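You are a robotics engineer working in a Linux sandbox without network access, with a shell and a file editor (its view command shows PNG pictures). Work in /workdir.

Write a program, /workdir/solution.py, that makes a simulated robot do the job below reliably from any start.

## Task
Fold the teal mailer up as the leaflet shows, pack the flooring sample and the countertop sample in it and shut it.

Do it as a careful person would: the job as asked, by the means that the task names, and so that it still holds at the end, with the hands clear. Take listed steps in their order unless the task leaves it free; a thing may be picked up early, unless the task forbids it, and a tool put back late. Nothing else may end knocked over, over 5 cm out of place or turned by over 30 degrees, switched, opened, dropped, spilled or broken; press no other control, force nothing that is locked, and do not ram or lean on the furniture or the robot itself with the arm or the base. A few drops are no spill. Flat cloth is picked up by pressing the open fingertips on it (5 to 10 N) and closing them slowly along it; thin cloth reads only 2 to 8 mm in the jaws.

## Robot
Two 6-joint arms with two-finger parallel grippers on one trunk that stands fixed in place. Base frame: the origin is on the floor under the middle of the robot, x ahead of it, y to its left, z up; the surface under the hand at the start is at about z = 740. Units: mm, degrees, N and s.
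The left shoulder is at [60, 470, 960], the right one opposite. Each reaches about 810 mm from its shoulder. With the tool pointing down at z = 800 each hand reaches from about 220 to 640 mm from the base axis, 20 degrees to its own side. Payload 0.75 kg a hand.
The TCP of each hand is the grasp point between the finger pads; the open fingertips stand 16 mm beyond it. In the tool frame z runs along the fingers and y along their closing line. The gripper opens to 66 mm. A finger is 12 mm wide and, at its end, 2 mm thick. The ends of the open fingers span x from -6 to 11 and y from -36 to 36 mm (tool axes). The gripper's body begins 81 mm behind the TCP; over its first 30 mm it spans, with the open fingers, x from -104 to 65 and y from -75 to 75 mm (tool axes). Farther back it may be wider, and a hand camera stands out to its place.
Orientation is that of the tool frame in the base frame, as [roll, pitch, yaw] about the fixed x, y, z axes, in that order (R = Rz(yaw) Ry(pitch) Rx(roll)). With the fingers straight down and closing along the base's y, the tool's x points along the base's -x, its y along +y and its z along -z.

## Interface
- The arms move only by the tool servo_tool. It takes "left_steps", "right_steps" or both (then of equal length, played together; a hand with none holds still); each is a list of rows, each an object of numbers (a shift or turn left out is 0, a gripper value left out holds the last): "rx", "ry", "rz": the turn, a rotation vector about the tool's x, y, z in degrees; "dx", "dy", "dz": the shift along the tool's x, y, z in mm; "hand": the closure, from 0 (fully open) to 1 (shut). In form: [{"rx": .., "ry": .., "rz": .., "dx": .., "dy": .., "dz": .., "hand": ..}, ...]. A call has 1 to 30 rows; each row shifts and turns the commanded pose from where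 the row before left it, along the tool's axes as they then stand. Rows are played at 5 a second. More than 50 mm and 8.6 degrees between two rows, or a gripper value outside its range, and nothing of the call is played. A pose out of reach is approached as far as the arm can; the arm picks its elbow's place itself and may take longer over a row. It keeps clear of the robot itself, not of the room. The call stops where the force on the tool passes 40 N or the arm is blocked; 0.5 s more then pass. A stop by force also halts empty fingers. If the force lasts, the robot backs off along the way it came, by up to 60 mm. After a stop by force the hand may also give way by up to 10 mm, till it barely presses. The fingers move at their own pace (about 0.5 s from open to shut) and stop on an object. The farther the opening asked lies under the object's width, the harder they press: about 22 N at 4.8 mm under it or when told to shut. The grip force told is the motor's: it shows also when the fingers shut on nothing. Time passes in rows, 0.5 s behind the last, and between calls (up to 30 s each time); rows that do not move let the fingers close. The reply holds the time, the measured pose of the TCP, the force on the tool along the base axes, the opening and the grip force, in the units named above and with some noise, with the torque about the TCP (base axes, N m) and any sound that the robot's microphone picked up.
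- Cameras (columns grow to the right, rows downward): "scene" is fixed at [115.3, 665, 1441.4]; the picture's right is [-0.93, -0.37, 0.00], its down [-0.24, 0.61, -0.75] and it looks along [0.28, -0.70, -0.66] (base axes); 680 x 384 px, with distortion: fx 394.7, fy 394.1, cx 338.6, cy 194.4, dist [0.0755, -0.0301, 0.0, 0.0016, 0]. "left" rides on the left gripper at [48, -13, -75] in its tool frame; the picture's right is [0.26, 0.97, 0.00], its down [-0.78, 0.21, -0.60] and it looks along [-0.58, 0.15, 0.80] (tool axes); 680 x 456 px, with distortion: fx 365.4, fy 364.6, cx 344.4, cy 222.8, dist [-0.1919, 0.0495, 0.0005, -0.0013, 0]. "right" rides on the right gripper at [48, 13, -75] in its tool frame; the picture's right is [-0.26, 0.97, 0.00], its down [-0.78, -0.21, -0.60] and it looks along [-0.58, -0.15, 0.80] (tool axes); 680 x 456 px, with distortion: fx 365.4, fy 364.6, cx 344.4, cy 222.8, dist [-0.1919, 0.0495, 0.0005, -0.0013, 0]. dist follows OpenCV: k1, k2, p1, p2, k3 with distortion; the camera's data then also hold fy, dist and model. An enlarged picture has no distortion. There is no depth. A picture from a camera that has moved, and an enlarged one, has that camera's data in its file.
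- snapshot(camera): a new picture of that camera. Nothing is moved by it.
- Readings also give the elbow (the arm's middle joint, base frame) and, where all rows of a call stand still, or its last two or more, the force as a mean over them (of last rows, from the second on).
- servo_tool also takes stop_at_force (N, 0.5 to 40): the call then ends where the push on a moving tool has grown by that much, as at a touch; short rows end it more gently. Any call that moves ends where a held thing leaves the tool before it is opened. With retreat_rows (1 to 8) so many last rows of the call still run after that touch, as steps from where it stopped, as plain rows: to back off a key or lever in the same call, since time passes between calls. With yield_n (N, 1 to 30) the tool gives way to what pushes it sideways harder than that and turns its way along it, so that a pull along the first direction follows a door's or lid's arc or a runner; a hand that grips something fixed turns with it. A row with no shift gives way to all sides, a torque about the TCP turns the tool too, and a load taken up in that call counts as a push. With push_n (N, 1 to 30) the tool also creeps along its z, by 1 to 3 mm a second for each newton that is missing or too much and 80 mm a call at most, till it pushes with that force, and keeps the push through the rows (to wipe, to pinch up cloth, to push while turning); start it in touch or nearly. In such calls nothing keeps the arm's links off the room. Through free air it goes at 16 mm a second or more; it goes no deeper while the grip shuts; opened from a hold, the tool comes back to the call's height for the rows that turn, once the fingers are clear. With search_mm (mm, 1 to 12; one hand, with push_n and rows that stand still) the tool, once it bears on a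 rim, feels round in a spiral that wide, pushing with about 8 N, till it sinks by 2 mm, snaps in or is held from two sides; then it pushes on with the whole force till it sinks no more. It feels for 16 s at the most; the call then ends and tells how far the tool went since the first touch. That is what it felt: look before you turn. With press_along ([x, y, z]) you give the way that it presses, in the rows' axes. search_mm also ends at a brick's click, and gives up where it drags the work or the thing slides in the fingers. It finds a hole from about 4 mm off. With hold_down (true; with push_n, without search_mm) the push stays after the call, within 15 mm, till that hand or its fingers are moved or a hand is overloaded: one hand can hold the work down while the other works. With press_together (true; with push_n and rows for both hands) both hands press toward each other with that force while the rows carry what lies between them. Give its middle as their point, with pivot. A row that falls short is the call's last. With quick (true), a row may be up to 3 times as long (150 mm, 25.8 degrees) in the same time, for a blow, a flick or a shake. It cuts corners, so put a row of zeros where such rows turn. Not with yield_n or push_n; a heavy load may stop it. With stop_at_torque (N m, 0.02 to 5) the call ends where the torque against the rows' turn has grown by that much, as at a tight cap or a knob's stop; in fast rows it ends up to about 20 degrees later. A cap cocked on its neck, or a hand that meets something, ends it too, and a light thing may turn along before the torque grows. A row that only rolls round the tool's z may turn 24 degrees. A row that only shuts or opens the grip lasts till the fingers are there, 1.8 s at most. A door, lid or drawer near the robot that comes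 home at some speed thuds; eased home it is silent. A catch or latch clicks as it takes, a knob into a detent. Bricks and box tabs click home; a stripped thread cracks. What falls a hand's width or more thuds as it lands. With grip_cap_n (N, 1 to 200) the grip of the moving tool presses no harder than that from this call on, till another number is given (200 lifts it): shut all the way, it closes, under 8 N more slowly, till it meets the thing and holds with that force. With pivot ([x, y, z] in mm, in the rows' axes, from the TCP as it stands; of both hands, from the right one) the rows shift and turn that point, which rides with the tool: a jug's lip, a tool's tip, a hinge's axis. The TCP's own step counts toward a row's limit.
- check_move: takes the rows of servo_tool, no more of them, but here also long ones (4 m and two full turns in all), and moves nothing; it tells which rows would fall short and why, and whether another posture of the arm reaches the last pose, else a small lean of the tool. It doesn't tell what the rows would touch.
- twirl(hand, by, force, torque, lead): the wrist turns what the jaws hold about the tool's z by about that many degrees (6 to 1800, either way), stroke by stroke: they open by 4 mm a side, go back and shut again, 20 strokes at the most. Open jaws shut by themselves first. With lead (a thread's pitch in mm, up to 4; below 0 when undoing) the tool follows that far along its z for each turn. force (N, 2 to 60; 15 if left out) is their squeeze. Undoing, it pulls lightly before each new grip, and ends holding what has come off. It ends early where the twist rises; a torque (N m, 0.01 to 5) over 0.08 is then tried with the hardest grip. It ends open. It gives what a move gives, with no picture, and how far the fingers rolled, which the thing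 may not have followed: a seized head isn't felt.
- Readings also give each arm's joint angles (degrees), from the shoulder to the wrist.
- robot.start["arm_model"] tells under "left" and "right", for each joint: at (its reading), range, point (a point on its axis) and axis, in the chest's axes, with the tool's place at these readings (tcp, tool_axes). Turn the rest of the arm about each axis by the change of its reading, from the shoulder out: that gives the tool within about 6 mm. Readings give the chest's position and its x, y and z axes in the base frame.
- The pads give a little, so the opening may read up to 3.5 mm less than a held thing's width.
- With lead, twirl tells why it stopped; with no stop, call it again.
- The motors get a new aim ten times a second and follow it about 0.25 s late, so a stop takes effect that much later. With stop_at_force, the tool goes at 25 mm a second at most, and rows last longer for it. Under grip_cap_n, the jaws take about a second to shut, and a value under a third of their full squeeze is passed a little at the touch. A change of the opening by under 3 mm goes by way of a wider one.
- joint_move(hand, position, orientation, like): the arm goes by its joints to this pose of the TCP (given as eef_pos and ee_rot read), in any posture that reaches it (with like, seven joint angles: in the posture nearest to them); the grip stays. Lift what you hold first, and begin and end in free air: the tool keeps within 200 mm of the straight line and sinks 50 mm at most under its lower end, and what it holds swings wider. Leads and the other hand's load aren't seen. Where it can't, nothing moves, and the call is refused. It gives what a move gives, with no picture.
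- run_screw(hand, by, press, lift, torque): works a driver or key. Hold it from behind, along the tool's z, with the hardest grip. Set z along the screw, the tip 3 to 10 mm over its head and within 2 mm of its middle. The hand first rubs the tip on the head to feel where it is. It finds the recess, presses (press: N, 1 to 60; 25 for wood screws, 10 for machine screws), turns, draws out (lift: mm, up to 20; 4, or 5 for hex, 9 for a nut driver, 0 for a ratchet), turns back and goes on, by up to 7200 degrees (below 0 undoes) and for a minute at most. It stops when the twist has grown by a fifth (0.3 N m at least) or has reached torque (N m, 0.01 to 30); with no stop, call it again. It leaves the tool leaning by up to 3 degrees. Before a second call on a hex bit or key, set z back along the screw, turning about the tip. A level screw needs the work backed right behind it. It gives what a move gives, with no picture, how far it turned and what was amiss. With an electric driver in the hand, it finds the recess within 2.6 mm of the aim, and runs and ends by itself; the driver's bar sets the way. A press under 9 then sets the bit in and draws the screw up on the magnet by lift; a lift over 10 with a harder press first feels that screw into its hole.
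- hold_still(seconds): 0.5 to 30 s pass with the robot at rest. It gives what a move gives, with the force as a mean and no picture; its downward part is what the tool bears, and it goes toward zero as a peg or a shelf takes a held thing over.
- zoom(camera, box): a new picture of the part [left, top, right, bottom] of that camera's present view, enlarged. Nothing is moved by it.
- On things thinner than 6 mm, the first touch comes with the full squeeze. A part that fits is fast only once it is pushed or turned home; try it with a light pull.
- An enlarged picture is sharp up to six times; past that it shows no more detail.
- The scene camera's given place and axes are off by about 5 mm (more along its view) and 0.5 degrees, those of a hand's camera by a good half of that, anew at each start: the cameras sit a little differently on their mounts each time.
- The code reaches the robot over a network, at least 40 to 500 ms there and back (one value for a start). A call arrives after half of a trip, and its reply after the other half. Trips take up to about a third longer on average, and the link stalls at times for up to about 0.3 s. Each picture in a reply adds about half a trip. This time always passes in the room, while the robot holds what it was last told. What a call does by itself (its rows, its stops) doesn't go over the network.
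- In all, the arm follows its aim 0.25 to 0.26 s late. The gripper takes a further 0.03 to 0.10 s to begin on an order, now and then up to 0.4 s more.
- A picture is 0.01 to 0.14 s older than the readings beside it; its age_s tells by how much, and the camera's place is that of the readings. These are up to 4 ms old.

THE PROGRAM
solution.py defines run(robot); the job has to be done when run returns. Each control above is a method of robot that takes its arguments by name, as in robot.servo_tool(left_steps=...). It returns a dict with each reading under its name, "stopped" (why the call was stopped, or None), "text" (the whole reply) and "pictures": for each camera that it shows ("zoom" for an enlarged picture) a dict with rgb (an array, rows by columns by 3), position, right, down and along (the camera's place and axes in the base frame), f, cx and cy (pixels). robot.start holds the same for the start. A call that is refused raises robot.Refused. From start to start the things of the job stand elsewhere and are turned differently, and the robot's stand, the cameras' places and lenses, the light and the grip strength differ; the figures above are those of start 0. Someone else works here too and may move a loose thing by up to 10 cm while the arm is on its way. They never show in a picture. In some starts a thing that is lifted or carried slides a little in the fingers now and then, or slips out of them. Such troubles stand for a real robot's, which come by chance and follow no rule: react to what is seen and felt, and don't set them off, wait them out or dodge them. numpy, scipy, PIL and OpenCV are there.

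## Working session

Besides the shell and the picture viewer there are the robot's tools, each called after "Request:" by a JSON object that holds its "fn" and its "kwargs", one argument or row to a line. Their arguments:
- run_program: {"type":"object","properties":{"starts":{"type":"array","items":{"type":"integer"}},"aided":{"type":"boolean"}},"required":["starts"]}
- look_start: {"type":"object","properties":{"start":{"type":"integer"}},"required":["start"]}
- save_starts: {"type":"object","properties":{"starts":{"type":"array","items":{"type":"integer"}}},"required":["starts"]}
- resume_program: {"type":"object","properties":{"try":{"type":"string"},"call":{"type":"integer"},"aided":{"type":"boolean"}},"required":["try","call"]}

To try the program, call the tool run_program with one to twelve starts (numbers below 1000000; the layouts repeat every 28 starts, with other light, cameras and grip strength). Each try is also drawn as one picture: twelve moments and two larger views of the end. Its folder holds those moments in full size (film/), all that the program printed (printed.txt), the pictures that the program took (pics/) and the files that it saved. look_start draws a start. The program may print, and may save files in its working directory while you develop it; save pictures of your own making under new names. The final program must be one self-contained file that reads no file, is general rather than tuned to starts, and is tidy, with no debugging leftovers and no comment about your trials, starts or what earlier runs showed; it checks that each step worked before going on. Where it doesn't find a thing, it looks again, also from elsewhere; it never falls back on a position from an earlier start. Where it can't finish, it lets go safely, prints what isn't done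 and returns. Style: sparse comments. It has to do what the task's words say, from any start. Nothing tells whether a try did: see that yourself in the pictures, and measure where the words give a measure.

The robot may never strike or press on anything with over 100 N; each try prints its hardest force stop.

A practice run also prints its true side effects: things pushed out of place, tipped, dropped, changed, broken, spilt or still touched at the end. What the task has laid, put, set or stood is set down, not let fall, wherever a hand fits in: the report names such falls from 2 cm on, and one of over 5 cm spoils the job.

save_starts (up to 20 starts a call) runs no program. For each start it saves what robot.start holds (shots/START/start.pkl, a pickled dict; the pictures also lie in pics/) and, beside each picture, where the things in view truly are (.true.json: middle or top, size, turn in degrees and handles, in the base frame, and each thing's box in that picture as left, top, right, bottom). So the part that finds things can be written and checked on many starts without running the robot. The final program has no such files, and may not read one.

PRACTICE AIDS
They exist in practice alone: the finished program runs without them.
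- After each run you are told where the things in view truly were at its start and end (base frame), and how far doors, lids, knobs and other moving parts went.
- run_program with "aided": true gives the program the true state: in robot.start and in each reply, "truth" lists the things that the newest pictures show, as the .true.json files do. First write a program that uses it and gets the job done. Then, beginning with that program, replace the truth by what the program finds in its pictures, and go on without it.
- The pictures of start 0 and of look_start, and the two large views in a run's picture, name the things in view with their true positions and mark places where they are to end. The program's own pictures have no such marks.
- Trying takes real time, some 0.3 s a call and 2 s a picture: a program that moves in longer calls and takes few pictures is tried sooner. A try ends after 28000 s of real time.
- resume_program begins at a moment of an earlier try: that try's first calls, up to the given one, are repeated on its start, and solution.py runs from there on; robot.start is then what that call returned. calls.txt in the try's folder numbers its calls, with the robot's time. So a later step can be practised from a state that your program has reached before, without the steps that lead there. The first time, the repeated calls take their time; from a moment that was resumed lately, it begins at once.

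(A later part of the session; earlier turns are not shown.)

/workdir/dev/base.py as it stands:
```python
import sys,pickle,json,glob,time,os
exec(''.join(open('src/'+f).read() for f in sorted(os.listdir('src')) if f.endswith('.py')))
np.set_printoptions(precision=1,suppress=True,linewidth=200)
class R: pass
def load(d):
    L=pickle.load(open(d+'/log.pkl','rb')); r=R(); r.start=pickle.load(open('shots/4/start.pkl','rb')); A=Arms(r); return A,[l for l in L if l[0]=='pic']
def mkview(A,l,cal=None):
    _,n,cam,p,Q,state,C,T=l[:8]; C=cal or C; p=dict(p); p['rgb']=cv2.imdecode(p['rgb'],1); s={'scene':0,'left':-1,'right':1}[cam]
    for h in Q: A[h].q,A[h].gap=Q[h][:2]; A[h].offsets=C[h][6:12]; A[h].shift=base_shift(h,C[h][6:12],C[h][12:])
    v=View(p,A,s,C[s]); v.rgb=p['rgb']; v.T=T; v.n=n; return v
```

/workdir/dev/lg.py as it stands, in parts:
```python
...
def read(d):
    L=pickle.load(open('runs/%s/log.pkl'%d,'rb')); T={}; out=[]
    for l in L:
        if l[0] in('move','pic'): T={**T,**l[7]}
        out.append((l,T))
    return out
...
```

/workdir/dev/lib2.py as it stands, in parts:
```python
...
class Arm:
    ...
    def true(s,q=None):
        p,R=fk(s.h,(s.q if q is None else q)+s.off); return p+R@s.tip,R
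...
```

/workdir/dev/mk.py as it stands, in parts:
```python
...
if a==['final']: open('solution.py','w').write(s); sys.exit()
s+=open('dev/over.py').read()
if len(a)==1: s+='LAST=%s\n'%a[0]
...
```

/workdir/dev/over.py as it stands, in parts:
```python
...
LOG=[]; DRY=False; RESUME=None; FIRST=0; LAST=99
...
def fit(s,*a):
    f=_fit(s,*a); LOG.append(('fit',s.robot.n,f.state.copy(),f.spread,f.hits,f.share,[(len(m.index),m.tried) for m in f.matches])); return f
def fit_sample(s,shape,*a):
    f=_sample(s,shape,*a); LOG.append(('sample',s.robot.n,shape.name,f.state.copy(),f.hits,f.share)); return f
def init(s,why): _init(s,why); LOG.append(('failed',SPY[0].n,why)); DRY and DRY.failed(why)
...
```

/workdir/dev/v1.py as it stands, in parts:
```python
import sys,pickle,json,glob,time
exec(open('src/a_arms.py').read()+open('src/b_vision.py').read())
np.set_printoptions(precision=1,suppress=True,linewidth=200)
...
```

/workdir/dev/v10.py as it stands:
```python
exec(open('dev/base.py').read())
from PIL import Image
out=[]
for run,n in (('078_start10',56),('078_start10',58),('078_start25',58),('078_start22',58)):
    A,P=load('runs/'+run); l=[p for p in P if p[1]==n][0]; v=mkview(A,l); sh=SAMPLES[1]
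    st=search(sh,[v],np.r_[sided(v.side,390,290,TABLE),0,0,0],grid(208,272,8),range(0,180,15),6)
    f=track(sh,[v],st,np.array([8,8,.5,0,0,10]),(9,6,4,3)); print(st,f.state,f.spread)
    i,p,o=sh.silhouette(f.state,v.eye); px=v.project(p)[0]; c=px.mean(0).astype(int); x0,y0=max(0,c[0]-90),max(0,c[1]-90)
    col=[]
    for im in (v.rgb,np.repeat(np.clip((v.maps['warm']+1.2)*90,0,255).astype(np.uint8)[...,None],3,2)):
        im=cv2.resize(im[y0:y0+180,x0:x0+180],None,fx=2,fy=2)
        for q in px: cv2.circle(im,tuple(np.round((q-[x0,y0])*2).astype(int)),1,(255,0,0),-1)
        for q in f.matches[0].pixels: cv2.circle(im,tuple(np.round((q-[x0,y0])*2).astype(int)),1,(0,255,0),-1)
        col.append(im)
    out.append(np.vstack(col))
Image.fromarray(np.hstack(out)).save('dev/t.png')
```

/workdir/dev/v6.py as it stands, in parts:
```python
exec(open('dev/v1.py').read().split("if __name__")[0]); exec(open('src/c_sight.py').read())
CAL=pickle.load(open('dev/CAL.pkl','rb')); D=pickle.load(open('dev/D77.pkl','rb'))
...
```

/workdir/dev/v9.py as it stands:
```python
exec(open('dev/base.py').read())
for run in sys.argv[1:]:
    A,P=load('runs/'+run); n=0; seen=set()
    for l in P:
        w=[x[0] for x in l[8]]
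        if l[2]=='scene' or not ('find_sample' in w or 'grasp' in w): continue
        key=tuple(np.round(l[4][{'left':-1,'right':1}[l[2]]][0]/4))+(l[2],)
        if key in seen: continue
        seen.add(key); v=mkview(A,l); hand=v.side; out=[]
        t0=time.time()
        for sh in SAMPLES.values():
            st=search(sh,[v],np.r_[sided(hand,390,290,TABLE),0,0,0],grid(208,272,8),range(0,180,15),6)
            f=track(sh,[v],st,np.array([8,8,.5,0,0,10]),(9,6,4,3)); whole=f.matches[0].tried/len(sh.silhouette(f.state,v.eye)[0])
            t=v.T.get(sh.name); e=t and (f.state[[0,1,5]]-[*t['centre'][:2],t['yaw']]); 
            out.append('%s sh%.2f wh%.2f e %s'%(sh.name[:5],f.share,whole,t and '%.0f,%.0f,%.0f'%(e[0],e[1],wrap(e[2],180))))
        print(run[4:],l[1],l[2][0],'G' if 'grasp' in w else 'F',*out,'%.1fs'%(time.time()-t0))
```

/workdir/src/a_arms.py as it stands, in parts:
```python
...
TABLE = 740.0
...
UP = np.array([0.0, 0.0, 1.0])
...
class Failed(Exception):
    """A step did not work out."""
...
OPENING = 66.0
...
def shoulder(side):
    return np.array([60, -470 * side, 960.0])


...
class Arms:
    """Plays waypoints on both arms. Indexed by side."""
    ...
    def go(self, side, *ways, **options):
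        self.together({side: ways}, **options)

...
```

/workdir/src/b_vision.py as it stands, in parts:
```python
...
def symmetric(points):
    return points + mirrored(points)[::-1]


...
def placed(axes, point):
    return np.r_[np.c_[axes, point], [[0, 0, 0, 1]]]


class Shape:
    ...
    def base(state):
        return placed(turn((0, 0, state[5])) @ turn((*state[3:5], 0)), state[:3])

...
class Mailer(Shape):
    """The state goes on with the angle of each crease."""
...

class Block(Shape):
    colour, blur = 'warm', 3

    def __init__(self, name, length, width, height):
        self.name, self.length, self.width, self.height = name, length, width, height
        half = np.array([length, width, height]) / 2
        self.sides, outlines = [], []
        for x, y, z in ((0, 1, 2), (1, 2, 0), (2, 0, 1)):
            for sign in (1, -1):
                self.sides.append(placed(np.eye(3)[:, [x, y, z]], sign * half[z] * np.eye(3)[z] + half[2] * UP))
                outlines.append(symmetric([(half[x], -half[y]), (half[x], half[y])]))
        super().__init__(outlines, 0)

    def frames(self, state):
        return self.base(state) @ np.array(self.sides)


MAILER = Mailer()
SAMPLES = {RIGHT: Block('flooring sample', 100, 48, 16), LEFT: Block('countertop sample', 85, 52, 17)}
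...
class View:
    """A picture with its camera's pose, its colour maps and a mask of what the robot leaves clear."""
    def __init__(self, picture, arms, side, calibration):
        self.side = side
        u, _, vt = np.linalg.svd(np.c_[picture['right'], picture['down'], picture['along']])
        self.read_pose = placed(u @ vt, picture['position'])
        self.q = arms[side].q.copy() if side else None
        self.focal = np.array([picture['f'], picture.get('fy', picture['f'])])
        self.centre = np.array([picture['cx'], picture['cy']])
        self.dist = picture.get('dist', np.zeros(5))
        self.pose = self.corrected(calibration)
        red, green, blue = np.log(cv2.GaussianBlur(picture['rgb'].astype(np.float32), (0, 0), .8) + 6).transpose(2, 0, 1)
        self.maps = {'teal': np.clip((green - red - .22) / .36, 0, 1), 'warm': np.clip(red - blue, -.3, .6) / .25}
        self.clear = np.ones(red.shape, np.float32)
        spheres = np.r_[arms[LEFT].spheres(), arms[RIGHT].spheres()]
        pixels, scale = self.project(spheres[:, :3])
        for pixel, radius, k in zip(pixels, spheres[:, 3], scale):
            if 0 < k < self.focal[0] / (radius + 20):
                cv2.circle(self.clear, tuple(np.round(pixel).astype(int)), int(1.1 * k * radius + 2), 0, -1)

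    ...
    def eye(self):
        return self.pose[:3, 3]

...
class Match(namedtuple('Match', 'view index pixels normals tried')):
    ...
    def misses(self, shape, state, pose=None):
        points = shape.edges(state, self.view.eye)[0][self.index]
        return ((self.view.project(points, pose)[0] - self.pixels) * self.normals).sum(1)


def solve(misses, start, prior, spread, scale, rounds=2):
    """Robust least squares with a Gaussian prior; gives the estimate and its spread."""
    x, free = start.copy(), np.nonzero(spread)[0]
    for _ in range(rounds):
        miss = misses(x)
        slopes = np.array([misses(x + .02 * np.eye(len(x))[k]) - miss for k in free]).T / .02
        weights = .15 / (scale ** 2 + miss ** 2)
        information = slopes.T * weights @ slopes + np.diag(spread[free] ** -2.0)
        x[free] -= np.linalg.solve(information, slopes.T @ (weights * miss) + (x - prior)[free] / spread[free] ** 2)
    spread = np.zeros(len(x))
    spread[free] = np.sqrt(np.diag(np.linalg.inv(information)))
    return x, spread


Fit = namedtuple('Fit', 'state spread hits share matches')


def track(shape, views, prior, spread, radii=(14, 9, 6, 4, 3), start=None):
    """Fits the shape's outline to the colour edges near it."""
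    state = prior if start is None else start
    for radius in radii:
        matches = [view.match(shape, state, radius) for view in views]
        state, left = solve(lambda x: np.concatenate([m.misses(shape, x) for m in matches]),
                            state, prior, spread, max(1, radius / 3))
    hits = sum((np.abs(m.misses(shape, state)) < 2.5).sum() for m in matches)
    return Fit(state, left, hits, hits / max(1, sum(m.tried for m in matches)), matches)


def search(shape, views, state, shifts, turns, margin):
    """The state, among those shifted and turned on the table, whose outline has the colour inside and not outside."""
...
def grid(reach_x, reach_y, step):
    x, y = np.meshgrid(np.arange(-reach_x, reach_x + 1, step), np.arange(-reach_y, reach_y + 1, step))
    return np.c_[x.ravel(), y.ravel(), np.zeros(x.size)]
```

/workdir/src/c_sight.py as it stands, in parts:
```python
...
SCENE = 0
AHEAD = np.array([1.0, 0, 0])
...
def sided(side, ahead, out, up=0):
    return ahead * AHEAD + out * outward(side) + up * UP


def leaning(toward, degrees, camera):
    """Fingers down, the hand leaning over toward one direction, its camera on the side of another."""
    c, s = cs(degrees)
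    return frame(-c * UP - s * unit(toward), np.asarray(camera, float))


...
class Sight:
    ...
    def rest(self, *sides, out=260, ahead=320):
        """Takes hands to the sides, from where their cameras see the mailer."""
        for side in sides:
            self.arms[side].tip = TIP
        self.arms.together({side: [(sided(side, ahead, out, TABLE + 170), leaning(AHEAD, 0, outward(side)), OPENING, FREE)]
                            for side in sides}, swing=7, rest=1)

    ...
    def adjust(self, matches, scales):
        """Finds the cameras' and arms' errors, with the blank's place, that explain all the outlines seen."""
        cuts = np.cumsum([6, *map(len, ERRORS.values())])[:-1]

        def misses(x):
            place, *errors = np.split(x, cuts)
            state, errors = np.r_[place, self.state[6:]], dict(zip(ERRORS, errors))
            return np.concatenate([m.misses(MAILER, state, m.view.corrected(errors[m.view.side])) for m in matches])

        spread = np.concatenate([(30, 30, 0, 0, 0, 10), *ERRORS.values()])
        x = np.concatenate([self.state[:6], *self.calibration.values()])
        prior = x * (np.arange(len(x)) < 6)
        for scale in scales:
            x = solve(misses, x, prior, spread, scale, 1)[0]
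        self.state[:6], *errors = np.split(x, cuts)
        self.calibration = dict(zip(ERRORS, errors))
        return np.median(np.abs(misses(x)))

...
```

View /workdir/dev/t.png

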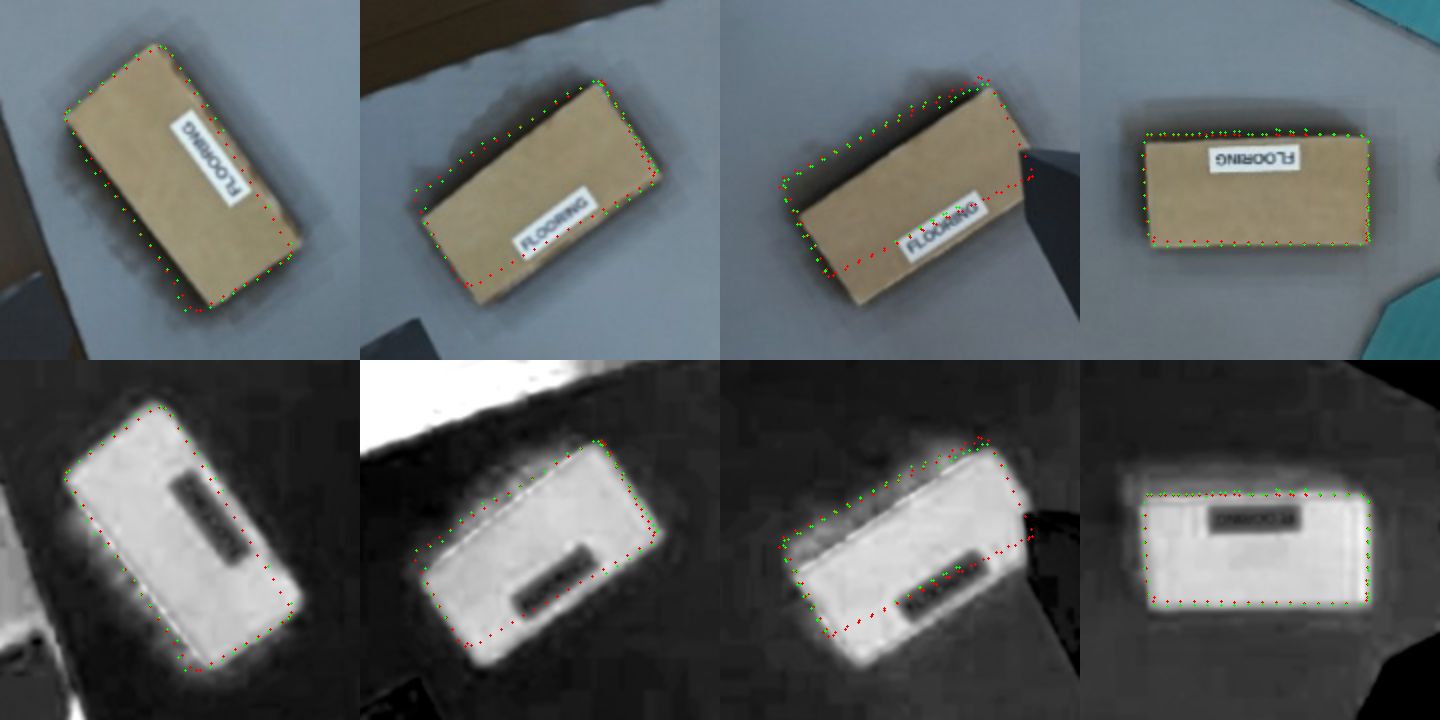

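```bash
cd /workdir; python3 - <<'E'
p='src/b_vision.py'; s=open(p).read()
a=s.index("class Block(Shape):"); b=s.index("MAILER = Mailer()")
s=s[:a]+'''class Block(Shape):
    """A sample, known by its top face."""
    colour, blur = 'warm', 3

    def __init__(self, name, length, width, height):
        self.name, self.length, self.width, self.height = name, length, width, height
        super().__init__([symmetric([(length / 2, -width / 2), (length / 2, width / 2)])], 0)

    def frames(self, state):
        return (self.base(state) @ placed(np.eye(3), self.height * UP))[None]


'''+s[b:]
a=s.index("        red, green, blue = np.log("); b=s.index("        self.clear = np.ones")
s=s[:a]+'''        red, green, blue = cv2.GaussianBlur(picture['rgb'].astype(np.float32), (0, 0), .8).transpose(2, 0, 1) + 6
        self.maps = {'teal': np.clip((np.log(green / red) - .22) / .36, 0, 1),
                     'warm': np.clip(6 * (red - blue) / np.percentile(green, 80), 0, 2)}
'''+s[b:]
open(p,'w').write(s)
E
python3 dev/v9.py 078_start10 078_start22 078_start17 078_start4 078_start25 | cut -c1-110; sed -i 's/(v.maps\[.warm.\]+1.2)\*90/v.maps["warm"]*127/' dev/v10.py; python3 dev/v10.py
```

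```text
start10 56 r F floor sh1.00 wh1.00 e 2,-0,-0 count sh0.82 wh1.00 e -39,-694,-39 1.3s
start10 58 r F floor sh1.00 wh0.92 e 3,0,-1 count sh0.82 wh1.00 e -39,-693,-39 1.3s
start10 60 r F floor sh0.81 wh0.33 e 1,-1,-1 count sh1.00 wh0.36 e -37,-693,-36 1.3s
start10 64 l F floor sh0.75 wh0.50 e 107,934,69 count sh0.72 wh0.57 e 61,233,31 1.3s
start10 66 l G floor sh0.75 wh1.00 e 30,702,38 count sh1.00 wh1.00 e -2,-2,0 1.3s
start10 76 r F floor sh1.00 wh0.31 e 5,1,4 count sh1.00 wh0.36 e -38,-693,-36 1.3s
start10 96 l F floor sh0.72 wh0.52 e 107,933,69 count sh0.72 wh0.57 e 61,233,32 1.4s
start10 124 r F floor sh0.93 wh0.31 e 4,1,4 count sh1.00 wh0.36 e -38,-693,-36 1.4s
start22 56 r F floor sh1.00 wh0.75 e -4,4,-1 count sh1.00 wh0.82 e 7,-614,-16 1.5s
start22 58 r F floor sh1.00 wh1.00 e -4,4,-1 count sh0.80 wh1.00 e 9,-600,-15 1.4s
start22 60 r F floor sh1.00 wh0.27 e -6,4,-4 count sh1.00 wh0.30 e 30,-588,73 1.5s
start22 64 l F floor sh0.94 wh0.35 e -154,856,-80 count sh0.89 wh0.41 e -134,239,-82 1.5s
start22 66 l F floor sh1.00 wh0.27 e -12,607,13 count sh1.00 wh0.30 e -0,3,-1 1.4s
start22 68 l G floor sh0.75 wh1.00 e -12,622,13 count sh1.00 wh1.00 e -0,4,-1 1.4s
start22 78 r F floor sh1.00 wh0.27 e -6,4,-3 count sh1.00 wh0.30 e 30,-588,73 1.5s
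start22 88 l F floor sh1.00 wh0.27 e -12,607,13 count sh1.00 wh0.30 e 0,3,-1 1.4s
start22 103 l G floor sh0.75 wh1.00 e 13,675,12 count sh1.00 wh1.00 e -0,5,-0 1.5s
start22 656 l G floor sh0.43 wh0.77 e -81,856,-79 count sh0.42 wh0.98 e -26,228,-1 1.8s
start22 672 l F floor sh1.00 wh0.27 e -5,887,89 count sh1.00 wh0.66 e 1,4,0 1.9s
start22 674 l F floor sh0.93 wh0.58 e 23,665,-79 count sh1.00 wh0.61 e 2,5,0 1.7s
start17 56 r F floor sh1.00 wh0.67 e 2,4,1 count sh0.97 wh0.77 e -79,-652,86 1.4s
start17 60 l F floor sh0.56 wh0.52 e -52,933,50 count sh0.70 wh0.52 e -141,281,-44 1.5s
start17 62 l F floor sh1.00 wh0.27 e 88,655,-86 count sh1.00 wh0.34 e -4,1,-0 1.5s
start17 64 l F floor sh0.54 wh0.85 e 81,671,-86 count sh1.00 wh0.86 e -4,3,-1 1.3s
start17 66 l G floor sh0.65 wh1.00 e 77,665,-85 count sh1.00 wh1.00 e -4,1,0 1.5s
start4 56 r F floor sh1.00 wh0.48 e -3,3,1 count sh0.96 wh0.52 e 97,-691,41 1.5s
start4 58 r F floor sh0.98 wh0.96 e -1,3,1 count sh0.77 wh0.98 e 94,-677,47 1.5s
start4 60 r F floor sh1.00 wh0.21 e 1,3,3 count sh1.00 wh0.20 e 97,-676,48 1.7s
start4 64 l F floor sh0.81 wh0.90 e -104,682,-44 count sh1.00 wh0.98 e -3,2,1 1.6s
start25 56 r F floor sh1.00 wh0.31 e 32,-7,-87 count sh0.94 wh0.36 e 136,-681,-22 1.6s
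start25 58 r F floor sh1.00 wh0.73 e 0,7,-1 count sh0.97 wh0.75 e 135,-680,-22 1.6s
start25 60 r F floor sh1.00 wh0.58 e -0,7,-0 count sh0.96 wh0.64 e 129,-668,-17 1.8s
start25 64 l F floor sh0.83 wh0.73 e -136,693,24 count sh1.00 wh0.77 e 1,8,1 1.7s
start25 68 l F floor sh0.82 wh0.69 e -137,693,24 count sh1.00 wh0.77 e 1,8,1 1.6s
[ 310. -402.  740.    0.    0.  105.] [ 310.9 -405.1  740.     0.     0.   110.8] [0.6 0.7 0.5 0.  0.  1. ]
[ 310. -402.  740.    0.    0.  105.] [ 311.6 -404.9  740.     0.     0.   110.4] [0.6 0.8 0.5 0.  0.  1. ]
[ 366. -298.  740.    0.    0.  105.] [ 361.1 -299.7  740.     0.     0.   109.8] [0.6 0.9 0.5 0.  0.  1.2]
[ 374. -354.  740.    0.    0.   75.] [ 373.1 -355.7  740.     0.     0.    77.8] [0.5 0.7 0.5 0.  0.  0.9]
```

View /workdir/dev/t.png

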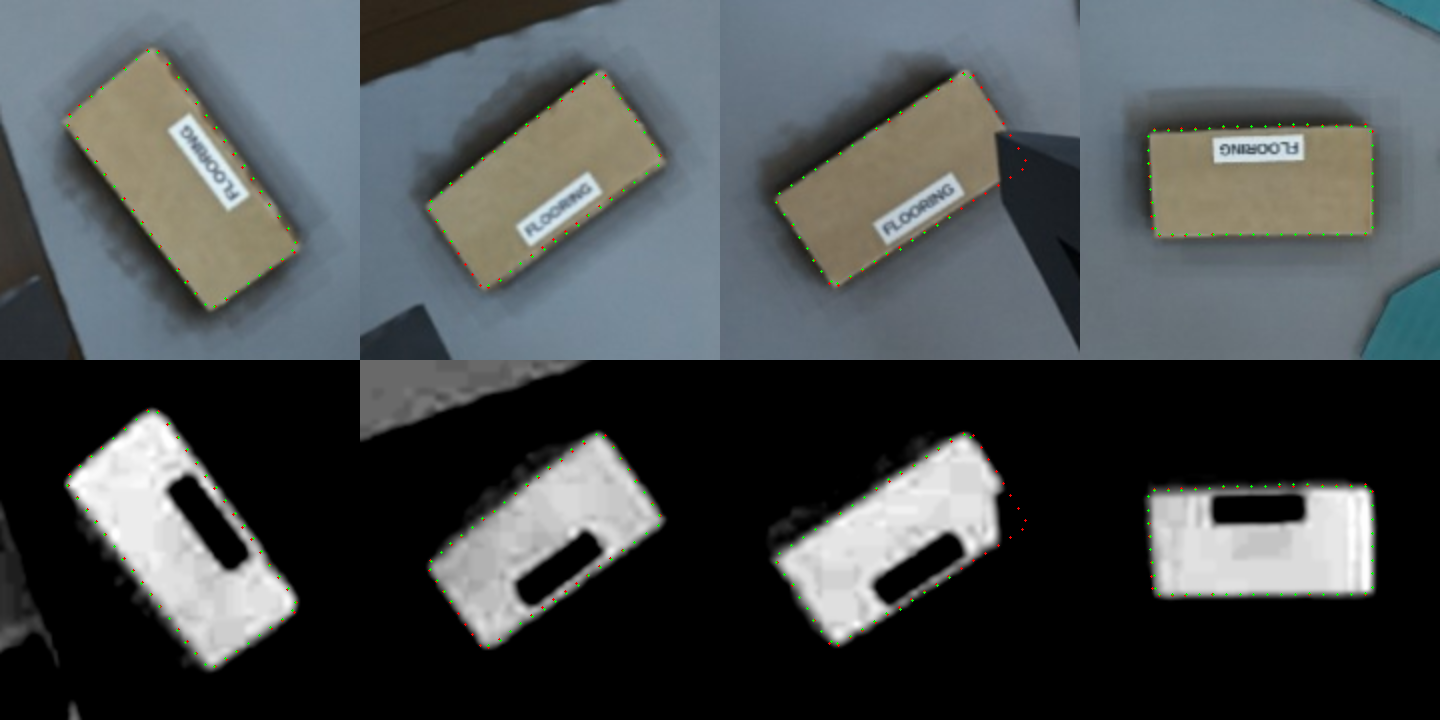

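```bash
cd /workdir; python3 - <<'E'
p='src/b_vision.py'; s=open(p).read()
s=s.replace("""        self.maps = {'teal': np.clip((np.log(green / red) - .22) / .36, 0, 1),
                     'warm': np.clip(6 * (red - blue) / np.percentile(green, 80), 0, 2)}
""","""        cast = np.median(np.clip(red / blue, .75, 1.15)[green < 1.25 * red])
        self.maps = {'teal': np.clip((np.log(green / red) - .22) / .36, 0, 1),
                     'warm': np.clip(6 * (red - 1.12 * cast * blue) / np.percentile(green, 80), 0, 2)}
""")
s=s.replace('''Fit = namedtuple('Fit', 'state spread hits share matches')


def track(shape, views, prior, spread, radii=(14, 9, 6, 4, 3), start=None):
    """Fits the shape's outline to the colour edges near it."""
    state = prior if start is None else start
''','''Fit = namedtuple('Fit', 'state hits share matches')


def track(shape, views, prior, spread, radii=(14, 9, 6, 4, 3)):
    """Fits the shape's outline to the colour edges near it."""
    state = prior
''')
s=s.replace('''        state, left = solve(lambda x: np.concatenate([m.misses(shape, x) for m in matches]),
                            state, prior, spread, max(1, radius / 3))''','''        state = solve(lambda x: np.concatenate([m.misses(shape, x) for m in matches]), state, prior, spread, max(1, radius / 3))''')
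s=s.replace("return Fit(state, left, hits,","return Fit(state, hits,")
s=s.replace('''    """Robust least squares with a Gaussian prior; gives the estimate and its spread."""''','''    """Robust least squares with a Gaussian prior."""''')
s=s.replace('''    spread = np.zeros(len(x))
    spread[free] = np.sqrt(np.diag(np.linalg.inv(information)))
    return x, spread
''','''    return x
''')
open(p,'w').write(s)

p='src/c_sight.py'; s=open(p).read()
s=s.replace("x = solve(misses, x, prior, spread, scale, 1)[0]","x = solve(misses, x, prior, spread, scale, 1)")
a=s.index("    def fit_sample(")
s=s[:a]+'''    def fit_sample(self, shape, view, state):
        """The sample's state if the view shows it whole near the given one, else None."""
        fit = track(shape, [view], state, np.array([10, 10, 1, 0, 0, 12]), (12, 9, 6, 4, 3))
        return fit.state if fit.hits > .86 * len(shape.points) else None

    def find_sample(self, shape, side):
        """Looks for a sample on the table, on its own side first; gives its state."""
        for hand in (side, -side):
            for ahead, out in ((360, 330), (440, 250), (350, 440), (300, 200)):
                self.arms.go(hand, (sided(hand, ahead, out, TABLE + 240), leaning(AHEAD, 25, -AHEAD), OPENING), swing=7, rest=2)
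                view = self.view(hand)
                guess = search(shape, [view, self.view(SCENE)], np.r_[sided(hand, 390, 290, TABLE), 0, 0, 0],
                               grid(208, 272, 8), range(0, 180, 15), 6)
                state = self.fit_sample(shape, view, guess)
                if state is None and np.linalg.norm((guess[:3] - shoulder(hand))[:2]) < 530:
                    above = np.r_[np.clip(guess[0] - 15, 260, 520), guess[1], TABLE + 180]
                    self.arms.go(hand, (above, leaning(AHEAD, 0, -AHEAD)), swing=7, rest=2)
                    view = self.view(hand)
                    state = self.fit_sample(shape, view, search(shape, [view], guess, grid(60, 60, 5), range(0, 180, 10), 6))
                if state is not None:
                    return state
            self.rest(hand)
        raise Failed(f'the {shape.name} was not found')
'''
open(p,'w').write(s)

p='dev/over.py'; s=open(p).read()
s=s.replace("f.state.copy(),f.spread,f.hits","f.state.copy(),0,f.hits")
s=s.replace("    f=_sample(s,shape,*a); LOG.append(('sample',s.robot.n,shape.name,f.state.copy(),f.hits,f.share)); return f","    f=_sample(s,shape,*a); LOG.append(('sample',s.robot.n,shape.name,(a[1] if f is None else f).copy(),int(f is not None),0)); return f")
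open(p,'w').write(s)
E
python3 dev/v9.py 078_start10 078_start22 078_start17 078_start4 078_start25 | cut -c1-110 | grep "wh1.00\|wh0.9"
cat > dev/v11.py <<'E'
exec(open('dev/base.py').read())
for n in range(28):
    r=R(); r.start=pickle.load(open('shots/%d/start.pkl'%n,'rb')); A=Arms(r); o=[]
    for cam,s in(('scene',0),('right',1),('left',-1)):
        v=View(r.start['pictures'][cam],A,s,np.zeros(15)); t=json.load(open('shots/%d/pics/000_%s.true.json'%(n,cam))); t=t if isinstance(t,list) else t.get('things',t)
        for x in t:
            if x['name'].endswith('sample'):
                b=np.array(x['box']).astype(int); w=v.maps['warm'][max(0,b[1]):b[3],max(0,b[0]):b[2]]
                if w.size>100: o.append('%s%s %.1f'%(cam[0],x['name'][0],np.percentile(w,85)))
    print(n,*o,end=' | ')
E
python3 dev/v11.py
```

```text
start10 56 r F floor sh1.00 wh1.00 e 2,0,-0 count sh0.82 wh1.00 e -40,-693,-38 1.5s
start10 58 r F floor sh1.00 wh0.92 e 3,0,-0 count sh0.82 wh1.00 e -39,-693,-39 1.4s
start10 66 l G floor sh0.75 wh1.00 e 44,694,38 count sh1.00 wh1.00 e -2,-2,0 1.4s
start10 76 r F floor sh0.54 wh1.00 e -102,341,20 count sh1.00 wh0.36 e -38,-692,-36 1.5s
start10 124 r F floor sh0.52 wh1.00 e -103,341,21 count sh1.00 wh0.36 e -38,-692,-36 1.4s
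start22 58 r F floor sh1.00 wh1.00 e -4,5,-1 count sh0.82 wh1.00 e 9,-599,-16 1.4s
start22 68 l G floor sh0.75 wh1.00 e -12,622,13 count sh1.00 wh1.00 e -0,3,-1 1.5s
start22 103 l G floor sh0.75 wh1.00 e 13,660,12 count sh1.00 wh1.00 e -0,5,-0 1.4s
start22 656 l G floor sh0.45 wh0.69 e -48,869,11 count sh0.41 wh1.00 e -31,228,-1 1.4s
start17 66 l G floor sh0.75 wh1.00 e 77,666,-86 count sh1.00 wh1.00 e -5,2,0 1.3s
start4 58 r F floor sh1.00 wh0.96 e -1,3,0 count sh0.81 wh0.95 e 94,-677,47 1.5s
start4 60 r F floor sh0.58 wh1.00 e -246,317,3 count sh0.48 wh1.00 e -142,-384,65 1.4s
start4 64 l F floor sh0.81 wh0.90 e -104,682,-43 count sh1.00 wh0.98 e -3,2,1 1.4sTraceback (most recent call last):
  File "/workdir/dev/v11.py", line 8, in <module>
    b=np.array(x['box']).astype(int); w=v.maps['warm'][max(0,b[1]):b[3],max(0,b[0]):b[2]]
               ~^^^^^^^
KeyError: 'box'
```

```bash
cd /workdir; python3 -c "
import json; t=json.load(open('shots/4/pics/000_right.true.json')); t=t if isinstance(t,list) else t.get('things',t); print([x for x in t if 'sample' in x['name']][:1], [(x['name'],x.get('centre'),x.get('size')) for x in json.load(open('shots/4/pics/000_scene.true.json')) if 'mailer' not in x['name']] if isinstance(t,list) else '')" | cut -c1-1500
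```

```text
Traceback (most recent call last):
  File "<string>", line 2, in <module>
    import json; t=json.load(open('shots/4/pics/000_right.true.json')); t=t if isinstance(t,list) else t.get('things',t); print([x for x in t if 'sample' in x['name']][:1], [(x['name'],x.get('centre'),x.get('size')) for x in json.load(open('shots/4/pics/000_scene.true.json')) if 'mailer' not in x['name']] if isinstance(t,list) else '')
                                                                                                                                                                                                                                                                                                        ~^^^^^^^^
TypeError: string indices must be integers, not 'str'
```

```bash
cd /workdir; ls; ls src dev; wc -l src/*; cat src/a_arms.py
```

```text
dev
pics
runs
shots
solution.py
src
start0
dev:
CAL.pkl
D4.pkl
D77.pkl
a1.py
a2.py
a3.py
a4.py
a5.py
a6.py
a7.py
a8.py
a9.py
b1.py
b2.py
b3.py
base.py
blank.png
c1.py
c2.py
c3.py
c4.py
c5.py
dry.py
dry2.py
e1.py
e10.py
e11.py
e2.py
e3.py
e4.py
e5.py
e5b.py
e6.py
e7.py
e8.py
e9.py
geo.py
lg.py
lib0.py
lib1.py
lib2.py
lp.py
mk.py
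mont.py
ov.py
ov0.png
ov1.png
over.py
p1.py
pv.py
q.py
s1.py
s2.py
s3.py
s4.py
s5.py
s6.py
s9.py
t.png
t1.png
t1.py
v1.py
v10.py
v11.py
v2.py
v3.py
v4.py
v5.py
v6.py
v7.py
v8.py
v9.py
x1.py

src:
a_arms.py
b_vision.py
c_sight.py
d_job.py
  340 src/a_arms.py
  264 src/b_vision.py
  192 src/c_sight.py
  657 src/d_job.py
 1453 total
"""Folds the teal mailer, packs the two samples in it and shuts it.

Units are mm, degrees and N. Points on the mailer are (u, v, z) from the middle of its floor:
u to the right, v toward the lid, z up from the table. A side is +1 (right) or -1 (left).
"""
from collections import namedtuple
from contextlib import suppress

import cv2
import numpy as np
from scipy.spatial.transform import Rotation

TABLE = 740.0
PLATE_EDGE, PLATE_TOP = 180.0, 833.0
UP = np.array([0.0, 0.0, 1.0])
FREE = np.zeros(3)
RIGHT, LEFT = 1, -1
NAME = {RIGHT: 'right', LEFT: 'left'}


class Failed(Exception):
    """A step did not work out."""


# ---------------------------------------------------------------- geometry

def unit(v):
    v = np.asarray(v, float)
    return v / np.linalg.norm(v)


def cs(degrees):
    return np.cos(np.radians(degrees)), np.sin(np.radians(degrees))


def turn(vector):
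    """The rotation matrix of a rotation vector in degrees."""
    return cv2.Rodrigues(np.radians(np.asarray(vector, float)))[0]


def rot(axis, degrees):
    return turn(unit(axis) * degrees)


def frame(z, x):
    z = unit(z)
    x = unit(x - z * np.dot(x, z))
    return np.c_[x, np.cross(z, x), z]


def wrap(degrees, period=360):
    return (degrees + period / 2) % period - period / 2


# ---------------------------------------------------------------- arms

UPPER_ARM, FOREARM, HAND_LENGTH = np.array([59.55, 0, 300]), 300.0, 199.8
FLANGE = np.array([[0.0, 0, 1], [0, 1, 0], [-1, 0, 0]])
TIP = np.array([5.5, 0, 16])
OPENING = 66.0
# The joints' give under a load (degrees per N m), their sag and their friction (degrees).
GIVE = np.array([.2, .2, .16, .8, .42, 1])
SAG = np.array([0, .16, .13, 0, 0, 0])
FRICTION = np.array([.2, .42, .2, .22, .3, .25])

# A waypoint of the fingertips; what is left as None stays as it was.
Way = namedtuple('Way', 'point axes gap force', defaults=(None, None, None))
Row = namedtuple('Row', 'point axes gap')


def shoulder(side):
    return np.array([60, -470 * side, 960.0])


def links(side, q):
    """The elbow, the wrist and the tool's axes at joint angles q."""
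    axes = turn((0, 0, side * q[0])) @ turn((0, q[1], 0))
    elbow = shoulder(side) + axes @ UPPER_ARM
    axes = axes @ turn((0, q[2] - 90, 0))
    wrist = elbow + axes[:, 0] * FOREARM
    return elbow, wrist, axes @ turn((side * q[3], 0, 0)) @ turn((0, q[4], 0)) @ turn((side * q[5], 0, 0)) @ FLANGE


def forward(side, q):
    _, wrist, axes = links(side, q)
    return wrist + axes[:, 2] * HAND_LENGTH, axes


def inverse(side, point, axes, near):
    w = point - axes[:, 2] * HAND_LENGTH - shoulder(side)
    upper, crank = np.linalg.norm(UPPER_ARM), np.arctan2(UPPER_ARM[0], UPPER_ARM[2])
    bend = np.arccos(np.clip((w @ w - upper ** 2 - FOREARM ** 2) / (2 * upper * FOREARM), -1, 1))
    lean = np.arctan2(np.hypot(*w[:2]), w[2]) - np.arctan2(FOREARM * np.sin(bend), upper + FOREARM * np.cos(bend))
    waist, q2, q3 = np.degrees([np.arctan2(w[1], w[0]), lean - crank, bend + crank])
    m = (turn((0, 0, waist)) @ turn((0, q2 + q3 - 90, 0))).T @ axes @ FLANGE.T
    q4, q5, q6 = np.degrees([np.arctan2(m[1, 0], -m[2, 0]), np.arccos(np.clip(m[0, 0], -1, 1)),
                             np.arctan2(m[0, 1], m[0, 2])])
    postures = [near + wrap(np.array([side * waist, q2, q3, side * (q4 + flip), sign * q5, side * (q6 + flip)]) - near)
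                for sign, flip in ((1, 0), (-1, 180))]
    return min(postures, key=lambda q: np.abs(q - near).sum())


def base_shift(side, offsets, error):
    """How far an arm's base is off, given its joints' offsets and its tool's error over the middle of the table."""
    q = np.array([54, 45, 75, 0, 60, 54.0])
    return error + forward(side, q)[0] - forward(side, q + offsets)[0]


def gravity(q):
    """The torque of the arm's weight on each joint, in N m."""
    (c2, s2), (c3, s3), (c5, s5) = cs(q[1]), cs(q[1] + q[2] - 90), cs(q[4])
    at_elbow = 1.325 * FOREARM * c3 + 71 * (c3 * c5 - s3 * s5 * cs(q[3])[0])
    return .00981 * np.array([0, 2.18 * (UPPER_ARM[0] * c2 + UPPER_ARM[2] * s2) + at_elbow, at_elbow, 0, 0, 0])


class Arm:
    """One arm: where its fingertips are, and the commands that bring its soft joints to an aim."""

    def __init__(self, side, reply):
        self.side, self.name = side, NAME[side]
        self.tip = TIP
        self.offsets, self.shift = np.zeros(6), np.zeros(3)
        self.read(reply)
        self.opening = min(self.gap, OPENING)
        self.aim = self.q.copy()
        self.slack, self.bias, self.load = np.zeros((3, 6))
        self.command = self.row()

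    def read(self, reply):
        axes = Rotation.from_euler('xyz', reply[self.name + '_ee_rot'], degrees=True).as_matrix()
        angles = np.delete(reply[self.name + '_joint angles'], 2)
        self.q = inverse(self.side, np.array(reply[self.name + '_eef_pos']), axes, angles)
        self.gap = reply[self.name + '_finger_gap']

    def pose(self, q):
        point, axes = forward(self.side, q + self.offsets)
        return point + self.shift + axes @ self.tip, axes

    @property
    def point(self):
        return self.pose(self.q)[0]

    @property
    def goal(self):
        return self.pose(self.aim)[0]

    @property
    def axes(self):
        return self.pose(self.aim)[1]

    def joints(self, point, axes, near):
        return inverse(self.side, point - self.shift - axes @ self.tip, axes, near + self.offsets) - self.offsets

    def stay(self):
        """Takes the place that the fingertips have got to as their aim."""
        self.aim = self.joints(self.point, self.axes, self.aim)
        return self.point

    def row(self):
        weight = gravity(self.aim)
        lead = self.slack * (FRICTION + .1 * np.abs(weight)) - SAG * weight + self.load + self.bias
        return Row(*forward(self.side, self.aim + lead), self.opening)

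    def torques(self, q, force):
        point = self.pose(q)[0]
        return np.array([(self.pose(q + .01 * d)[0] - point) @ force for d in np.eye(6)]) / np.radians(10)

    def path(self, end, end_axes, step, swing_step):
        """Joint angles along a straight line; the wrist rolls the long way round where its range asks for it."""
        start, axes = self.pose(self.aim)
        swing = Rotation.align_vectors(end_axes[:, 2], axes[:, 2])[0].as_rotvec(degrees=True)
        short = Rotation.from_matrix((turn(swing) @ axes).T @ end_axes).as_rotvec(degrees=True)[2]
        paths = []
        for twist in (short, short - 360 * np.sign(short)):
            count = np.ceil(max(1, np.linalg.norm(end - start) / step, np.linalg.norm([*swing, twist]) / swing_step))
            path = [self.aim]
            for t in np.arange(1, count + 1) / count:
                between = turn(swing * t) @ axes @ turn((0, 0, twist * t))
                path.append(self.joints(start + (end - start) * t, between, path[-1]))
            paths.append(np.array(path[1:]))
            if np.abs(paths[-1]).max() < 174:
                break
        return min(paths, key=lambda path: np.abs(path).max())

    def rows(self, ways, step, swing_step):
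        rows = []
        for way in (Way(*w) for w in ways):
            path = self.path(np.asarray(way.point, float), self.axes if way.axes is None else way.axes, step, swing_step)
            gaps = np.linspace(self.opening, self.opening if way.gap is None else way.gap, len(path) + 1)[1:]
            for q, gap in zip(path, gaps):
                load = self.load if way.force is None else GIVE * self.torques(q, way.force)
                growth = (load - self.load) * ((load - self.load) * load > 0)
                self.slack = np.clip(self.slack + (q - self.aim + growth) / .12, -1, 1)
                self.aim, self.load, self.opening = q, load, gap
                rows.append(self.row())
        return rows

    def spheres(self):
        """Spheres (x, y, z, radius) that cover the arm, to mask it in pictures."""
        elbow, wrist, axes = links(self.side, self.q + self.offsets)
        arm = [(*p, 48) for p in np.r_[np.linspace(shoulder(self.side), elbow, 8), np.linspace(elbow, wrist, 8)]]
        hand = [(0, 0, z, 45) for z in (-170, -130)] + [(-75, 0, -120, 38), (55, 0, -82, 26)]
        hand += [(0, y, -90, 28) for y in range(-60, 61, 30)]
        hand += [(5.5 - .06 * s, k * (self.gap / 2 + 1 + .25 * s), 16 - s, 7 + .3 * s)
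                 for s in (0, 5, 11, 18, 26, 36, 48, 62) for k in (1, -1)]
        hand = np.array(hand)
        return np.r_[arm, np.c_[wrist + (hand[:, :3] + UP * HAND_LENGTH) @ axes.T, hand[:, 3]]] + [*self.shift, 0]


class Arms:
    """Plays waypoints on both arms. Indexed by side."""

    def __init__(self, robot):
        self.robot = robot
        self.reply = robot.start
        self.arm = {side: Arm(side, robot.start) for side in NAME}
        self.heard = ''

    def __getitem__(self, side):
        return self.arm[side]

    def take(self, reply):
        self.reply = reply
        self.heard += reply.get('heard') or ''
        for arm in self.arm.values():
            arm.read(reply)

    def sync(self, side, row):
        """Sets the commanded pose absolutely, as a stop leaves it unknown."""
        arm = self[side]
        angles = Rotation.from_matrix(row.axes).as_euler('xyz', degrees=True)
        with suppress(self.robot.Refused):
            self.take(self.robot.joint_move(hand=arm.name, position=row.point.tolist(), orientation=angles.tolist(),
                                            like=self.reply[arm.name + '_joint angles']))
        arm.command = row

    def steps(self, side, rows):
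        steps, last = [], self[side].command
        for row in rows:
            shift = last.axes.T @ (row.point - last.point)
            spin = Rotation.from_matrix(last.axes.T @ row.axes).as_rotvec(degrees=True)
            steps.append(dict(zip(('dx', 'dy', 'dz', 'rx', 'ry', 'rz'), map(float, (*shift, *spin))),
                              hand=float(np.clip(1 - row.gap / OPENING, 0, 1))))
            last = row
        return steps

    def within_limits(self, side, rows):
        out = [self[side].command]
        for row in rows:
            last = out[-1]
            spin = Rotation.from_matrix(last.axes.T @ row.axes).as_rotvec(degrees=True)
            count = int(max(np.linalg.norm(row.point - last.point) / 49, np.linalg.norm(spin) / 8.5)) + 1
            out += [Row(last.point + (row.point - last.point) * t, last.axes @ turn(spin * t), row.gap)
                    for t in np.arange(1, count + 1) / count]
        return out[1:]

    def play(self, rows, rest=0, **options):
        rows = {side: self.within_limits(side, r) for side, r in rows.items()}
        count = max(map(len, rows.values())) + rest
        rows = {side: r + r[-1:] * (count - len(r)) for side, r in rows.items()}
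        done = 0
        while done < count:
            steps = {NAME[side] + '_steps': self.steps(side, r[done:done + 30]) for side, r in rows.items()}
            try:
                self.take(self.robot.servo_tool(**steps, **options))
            except self.robot.Refused as refusal:
                self.halt(str(refusal))
            stop = self.reply['stopped']
            if stop and 'held thing' not in stop:
                self.halt(stop)
            done = done + int(stop.split()[3]) if stop else min(done + 30, count)
            for side, r in rows.items():
                self[side].command = r[done - 1]
                if stop:
                    self.sync(side, r[done - 1])
            if 'out of reach' in self.reply['text']:
                self.halt('out of reach')

    def halt(self, why):
        for side, arm in self.arm.items():
            arm.aim, arm.opening = arm.q.copy(), arm.command.gap
            arm.slack, arm.bias, arm.load = np.zeros((3, 6))
            self.sync(side, arm.row())
        raise Failed('an arm was stopped: ' + why)

    def together(self, ways, step=30, swing=5.5, rest=0, **options):
        self.play({side: self[side].rows(w, step, swing) for side, w in ways.items()}, rest, **options)

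    def go(self, side, *ways, **options):
        self.together({side: ways}, **options)

    def settle(self, side, tries=3, tolerance=.8):
        """Takes up what the joints' friction has left of the way to the aim."""
        arm = self[side]
        for _ in range(tries):
            if np.linalg.norm(arm.point - arm.goal) <= tolerance:
                break
            error = arm.aim - arm.q
            off = np.abs(error) > .06
            arm.bias = arm.bias + error * off * np.where(arm.slack * np.sign(error) > .6, 1, .5)
            arm.slack = np.where(off, np.sign(error), arm.slack)
            self.play({side: [arm.row()]})

    def calm(self, side):
        """Centres the command in the friction band, so that a resting arm does not creep."""
        self[side].slack = np.zeros(6)
        self.play({side: [self[side].row()]})

    def grip(self, side, gap=0, rest=3):
        self[side].opening = gap
        self.play({side: [self[side].row()]}, rest, grip_cap_n=200)

    def press(self, side, force):
        self.go(side, (self[side].stay(), None, None, -force * UP))
        self.calm(side)

    def land(self, sides, force, step=2.5):
        """Lowers the fingertips till they sink no more, and presses them down."""
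        start = {side: self[side].goal for side in sides}
        sinking = list(sides)
        for k in range(1, 14):
            height = {side: self[side].point[2] for side in sinking}
            self.together({side: [(start[side] - UP * k * step,)] for side in sinking})
            sinking = [side for side in sinking if k == 1 or height[side] - self[side].point[2] > .45 * step]
            if not sinking:
                break
        self.together({side: [(self[side].stay(), None, None, -force * UP)] for side in sides})

    def release(self, side, gap=30, back=70):
        """Opens the fingers and draws them back."""
        arm = self[side]
        point = arm.goal
        self.go(side, (point, None, None, FREE), (point, None, gap), (point,), (point,), (point - arm.axes[:, 2] * back,))

    def lift(self, *sides, height=90):
        self.together({side: [(self[side].goal + 3 * UP, None, None, FREE), (np.r_[self[side].goal[:2], TABLE + height],)]
                       for side in sides})

    def wait(self, seconds):
        self.take(self.robot.hold_still(seconds=seconds))
```

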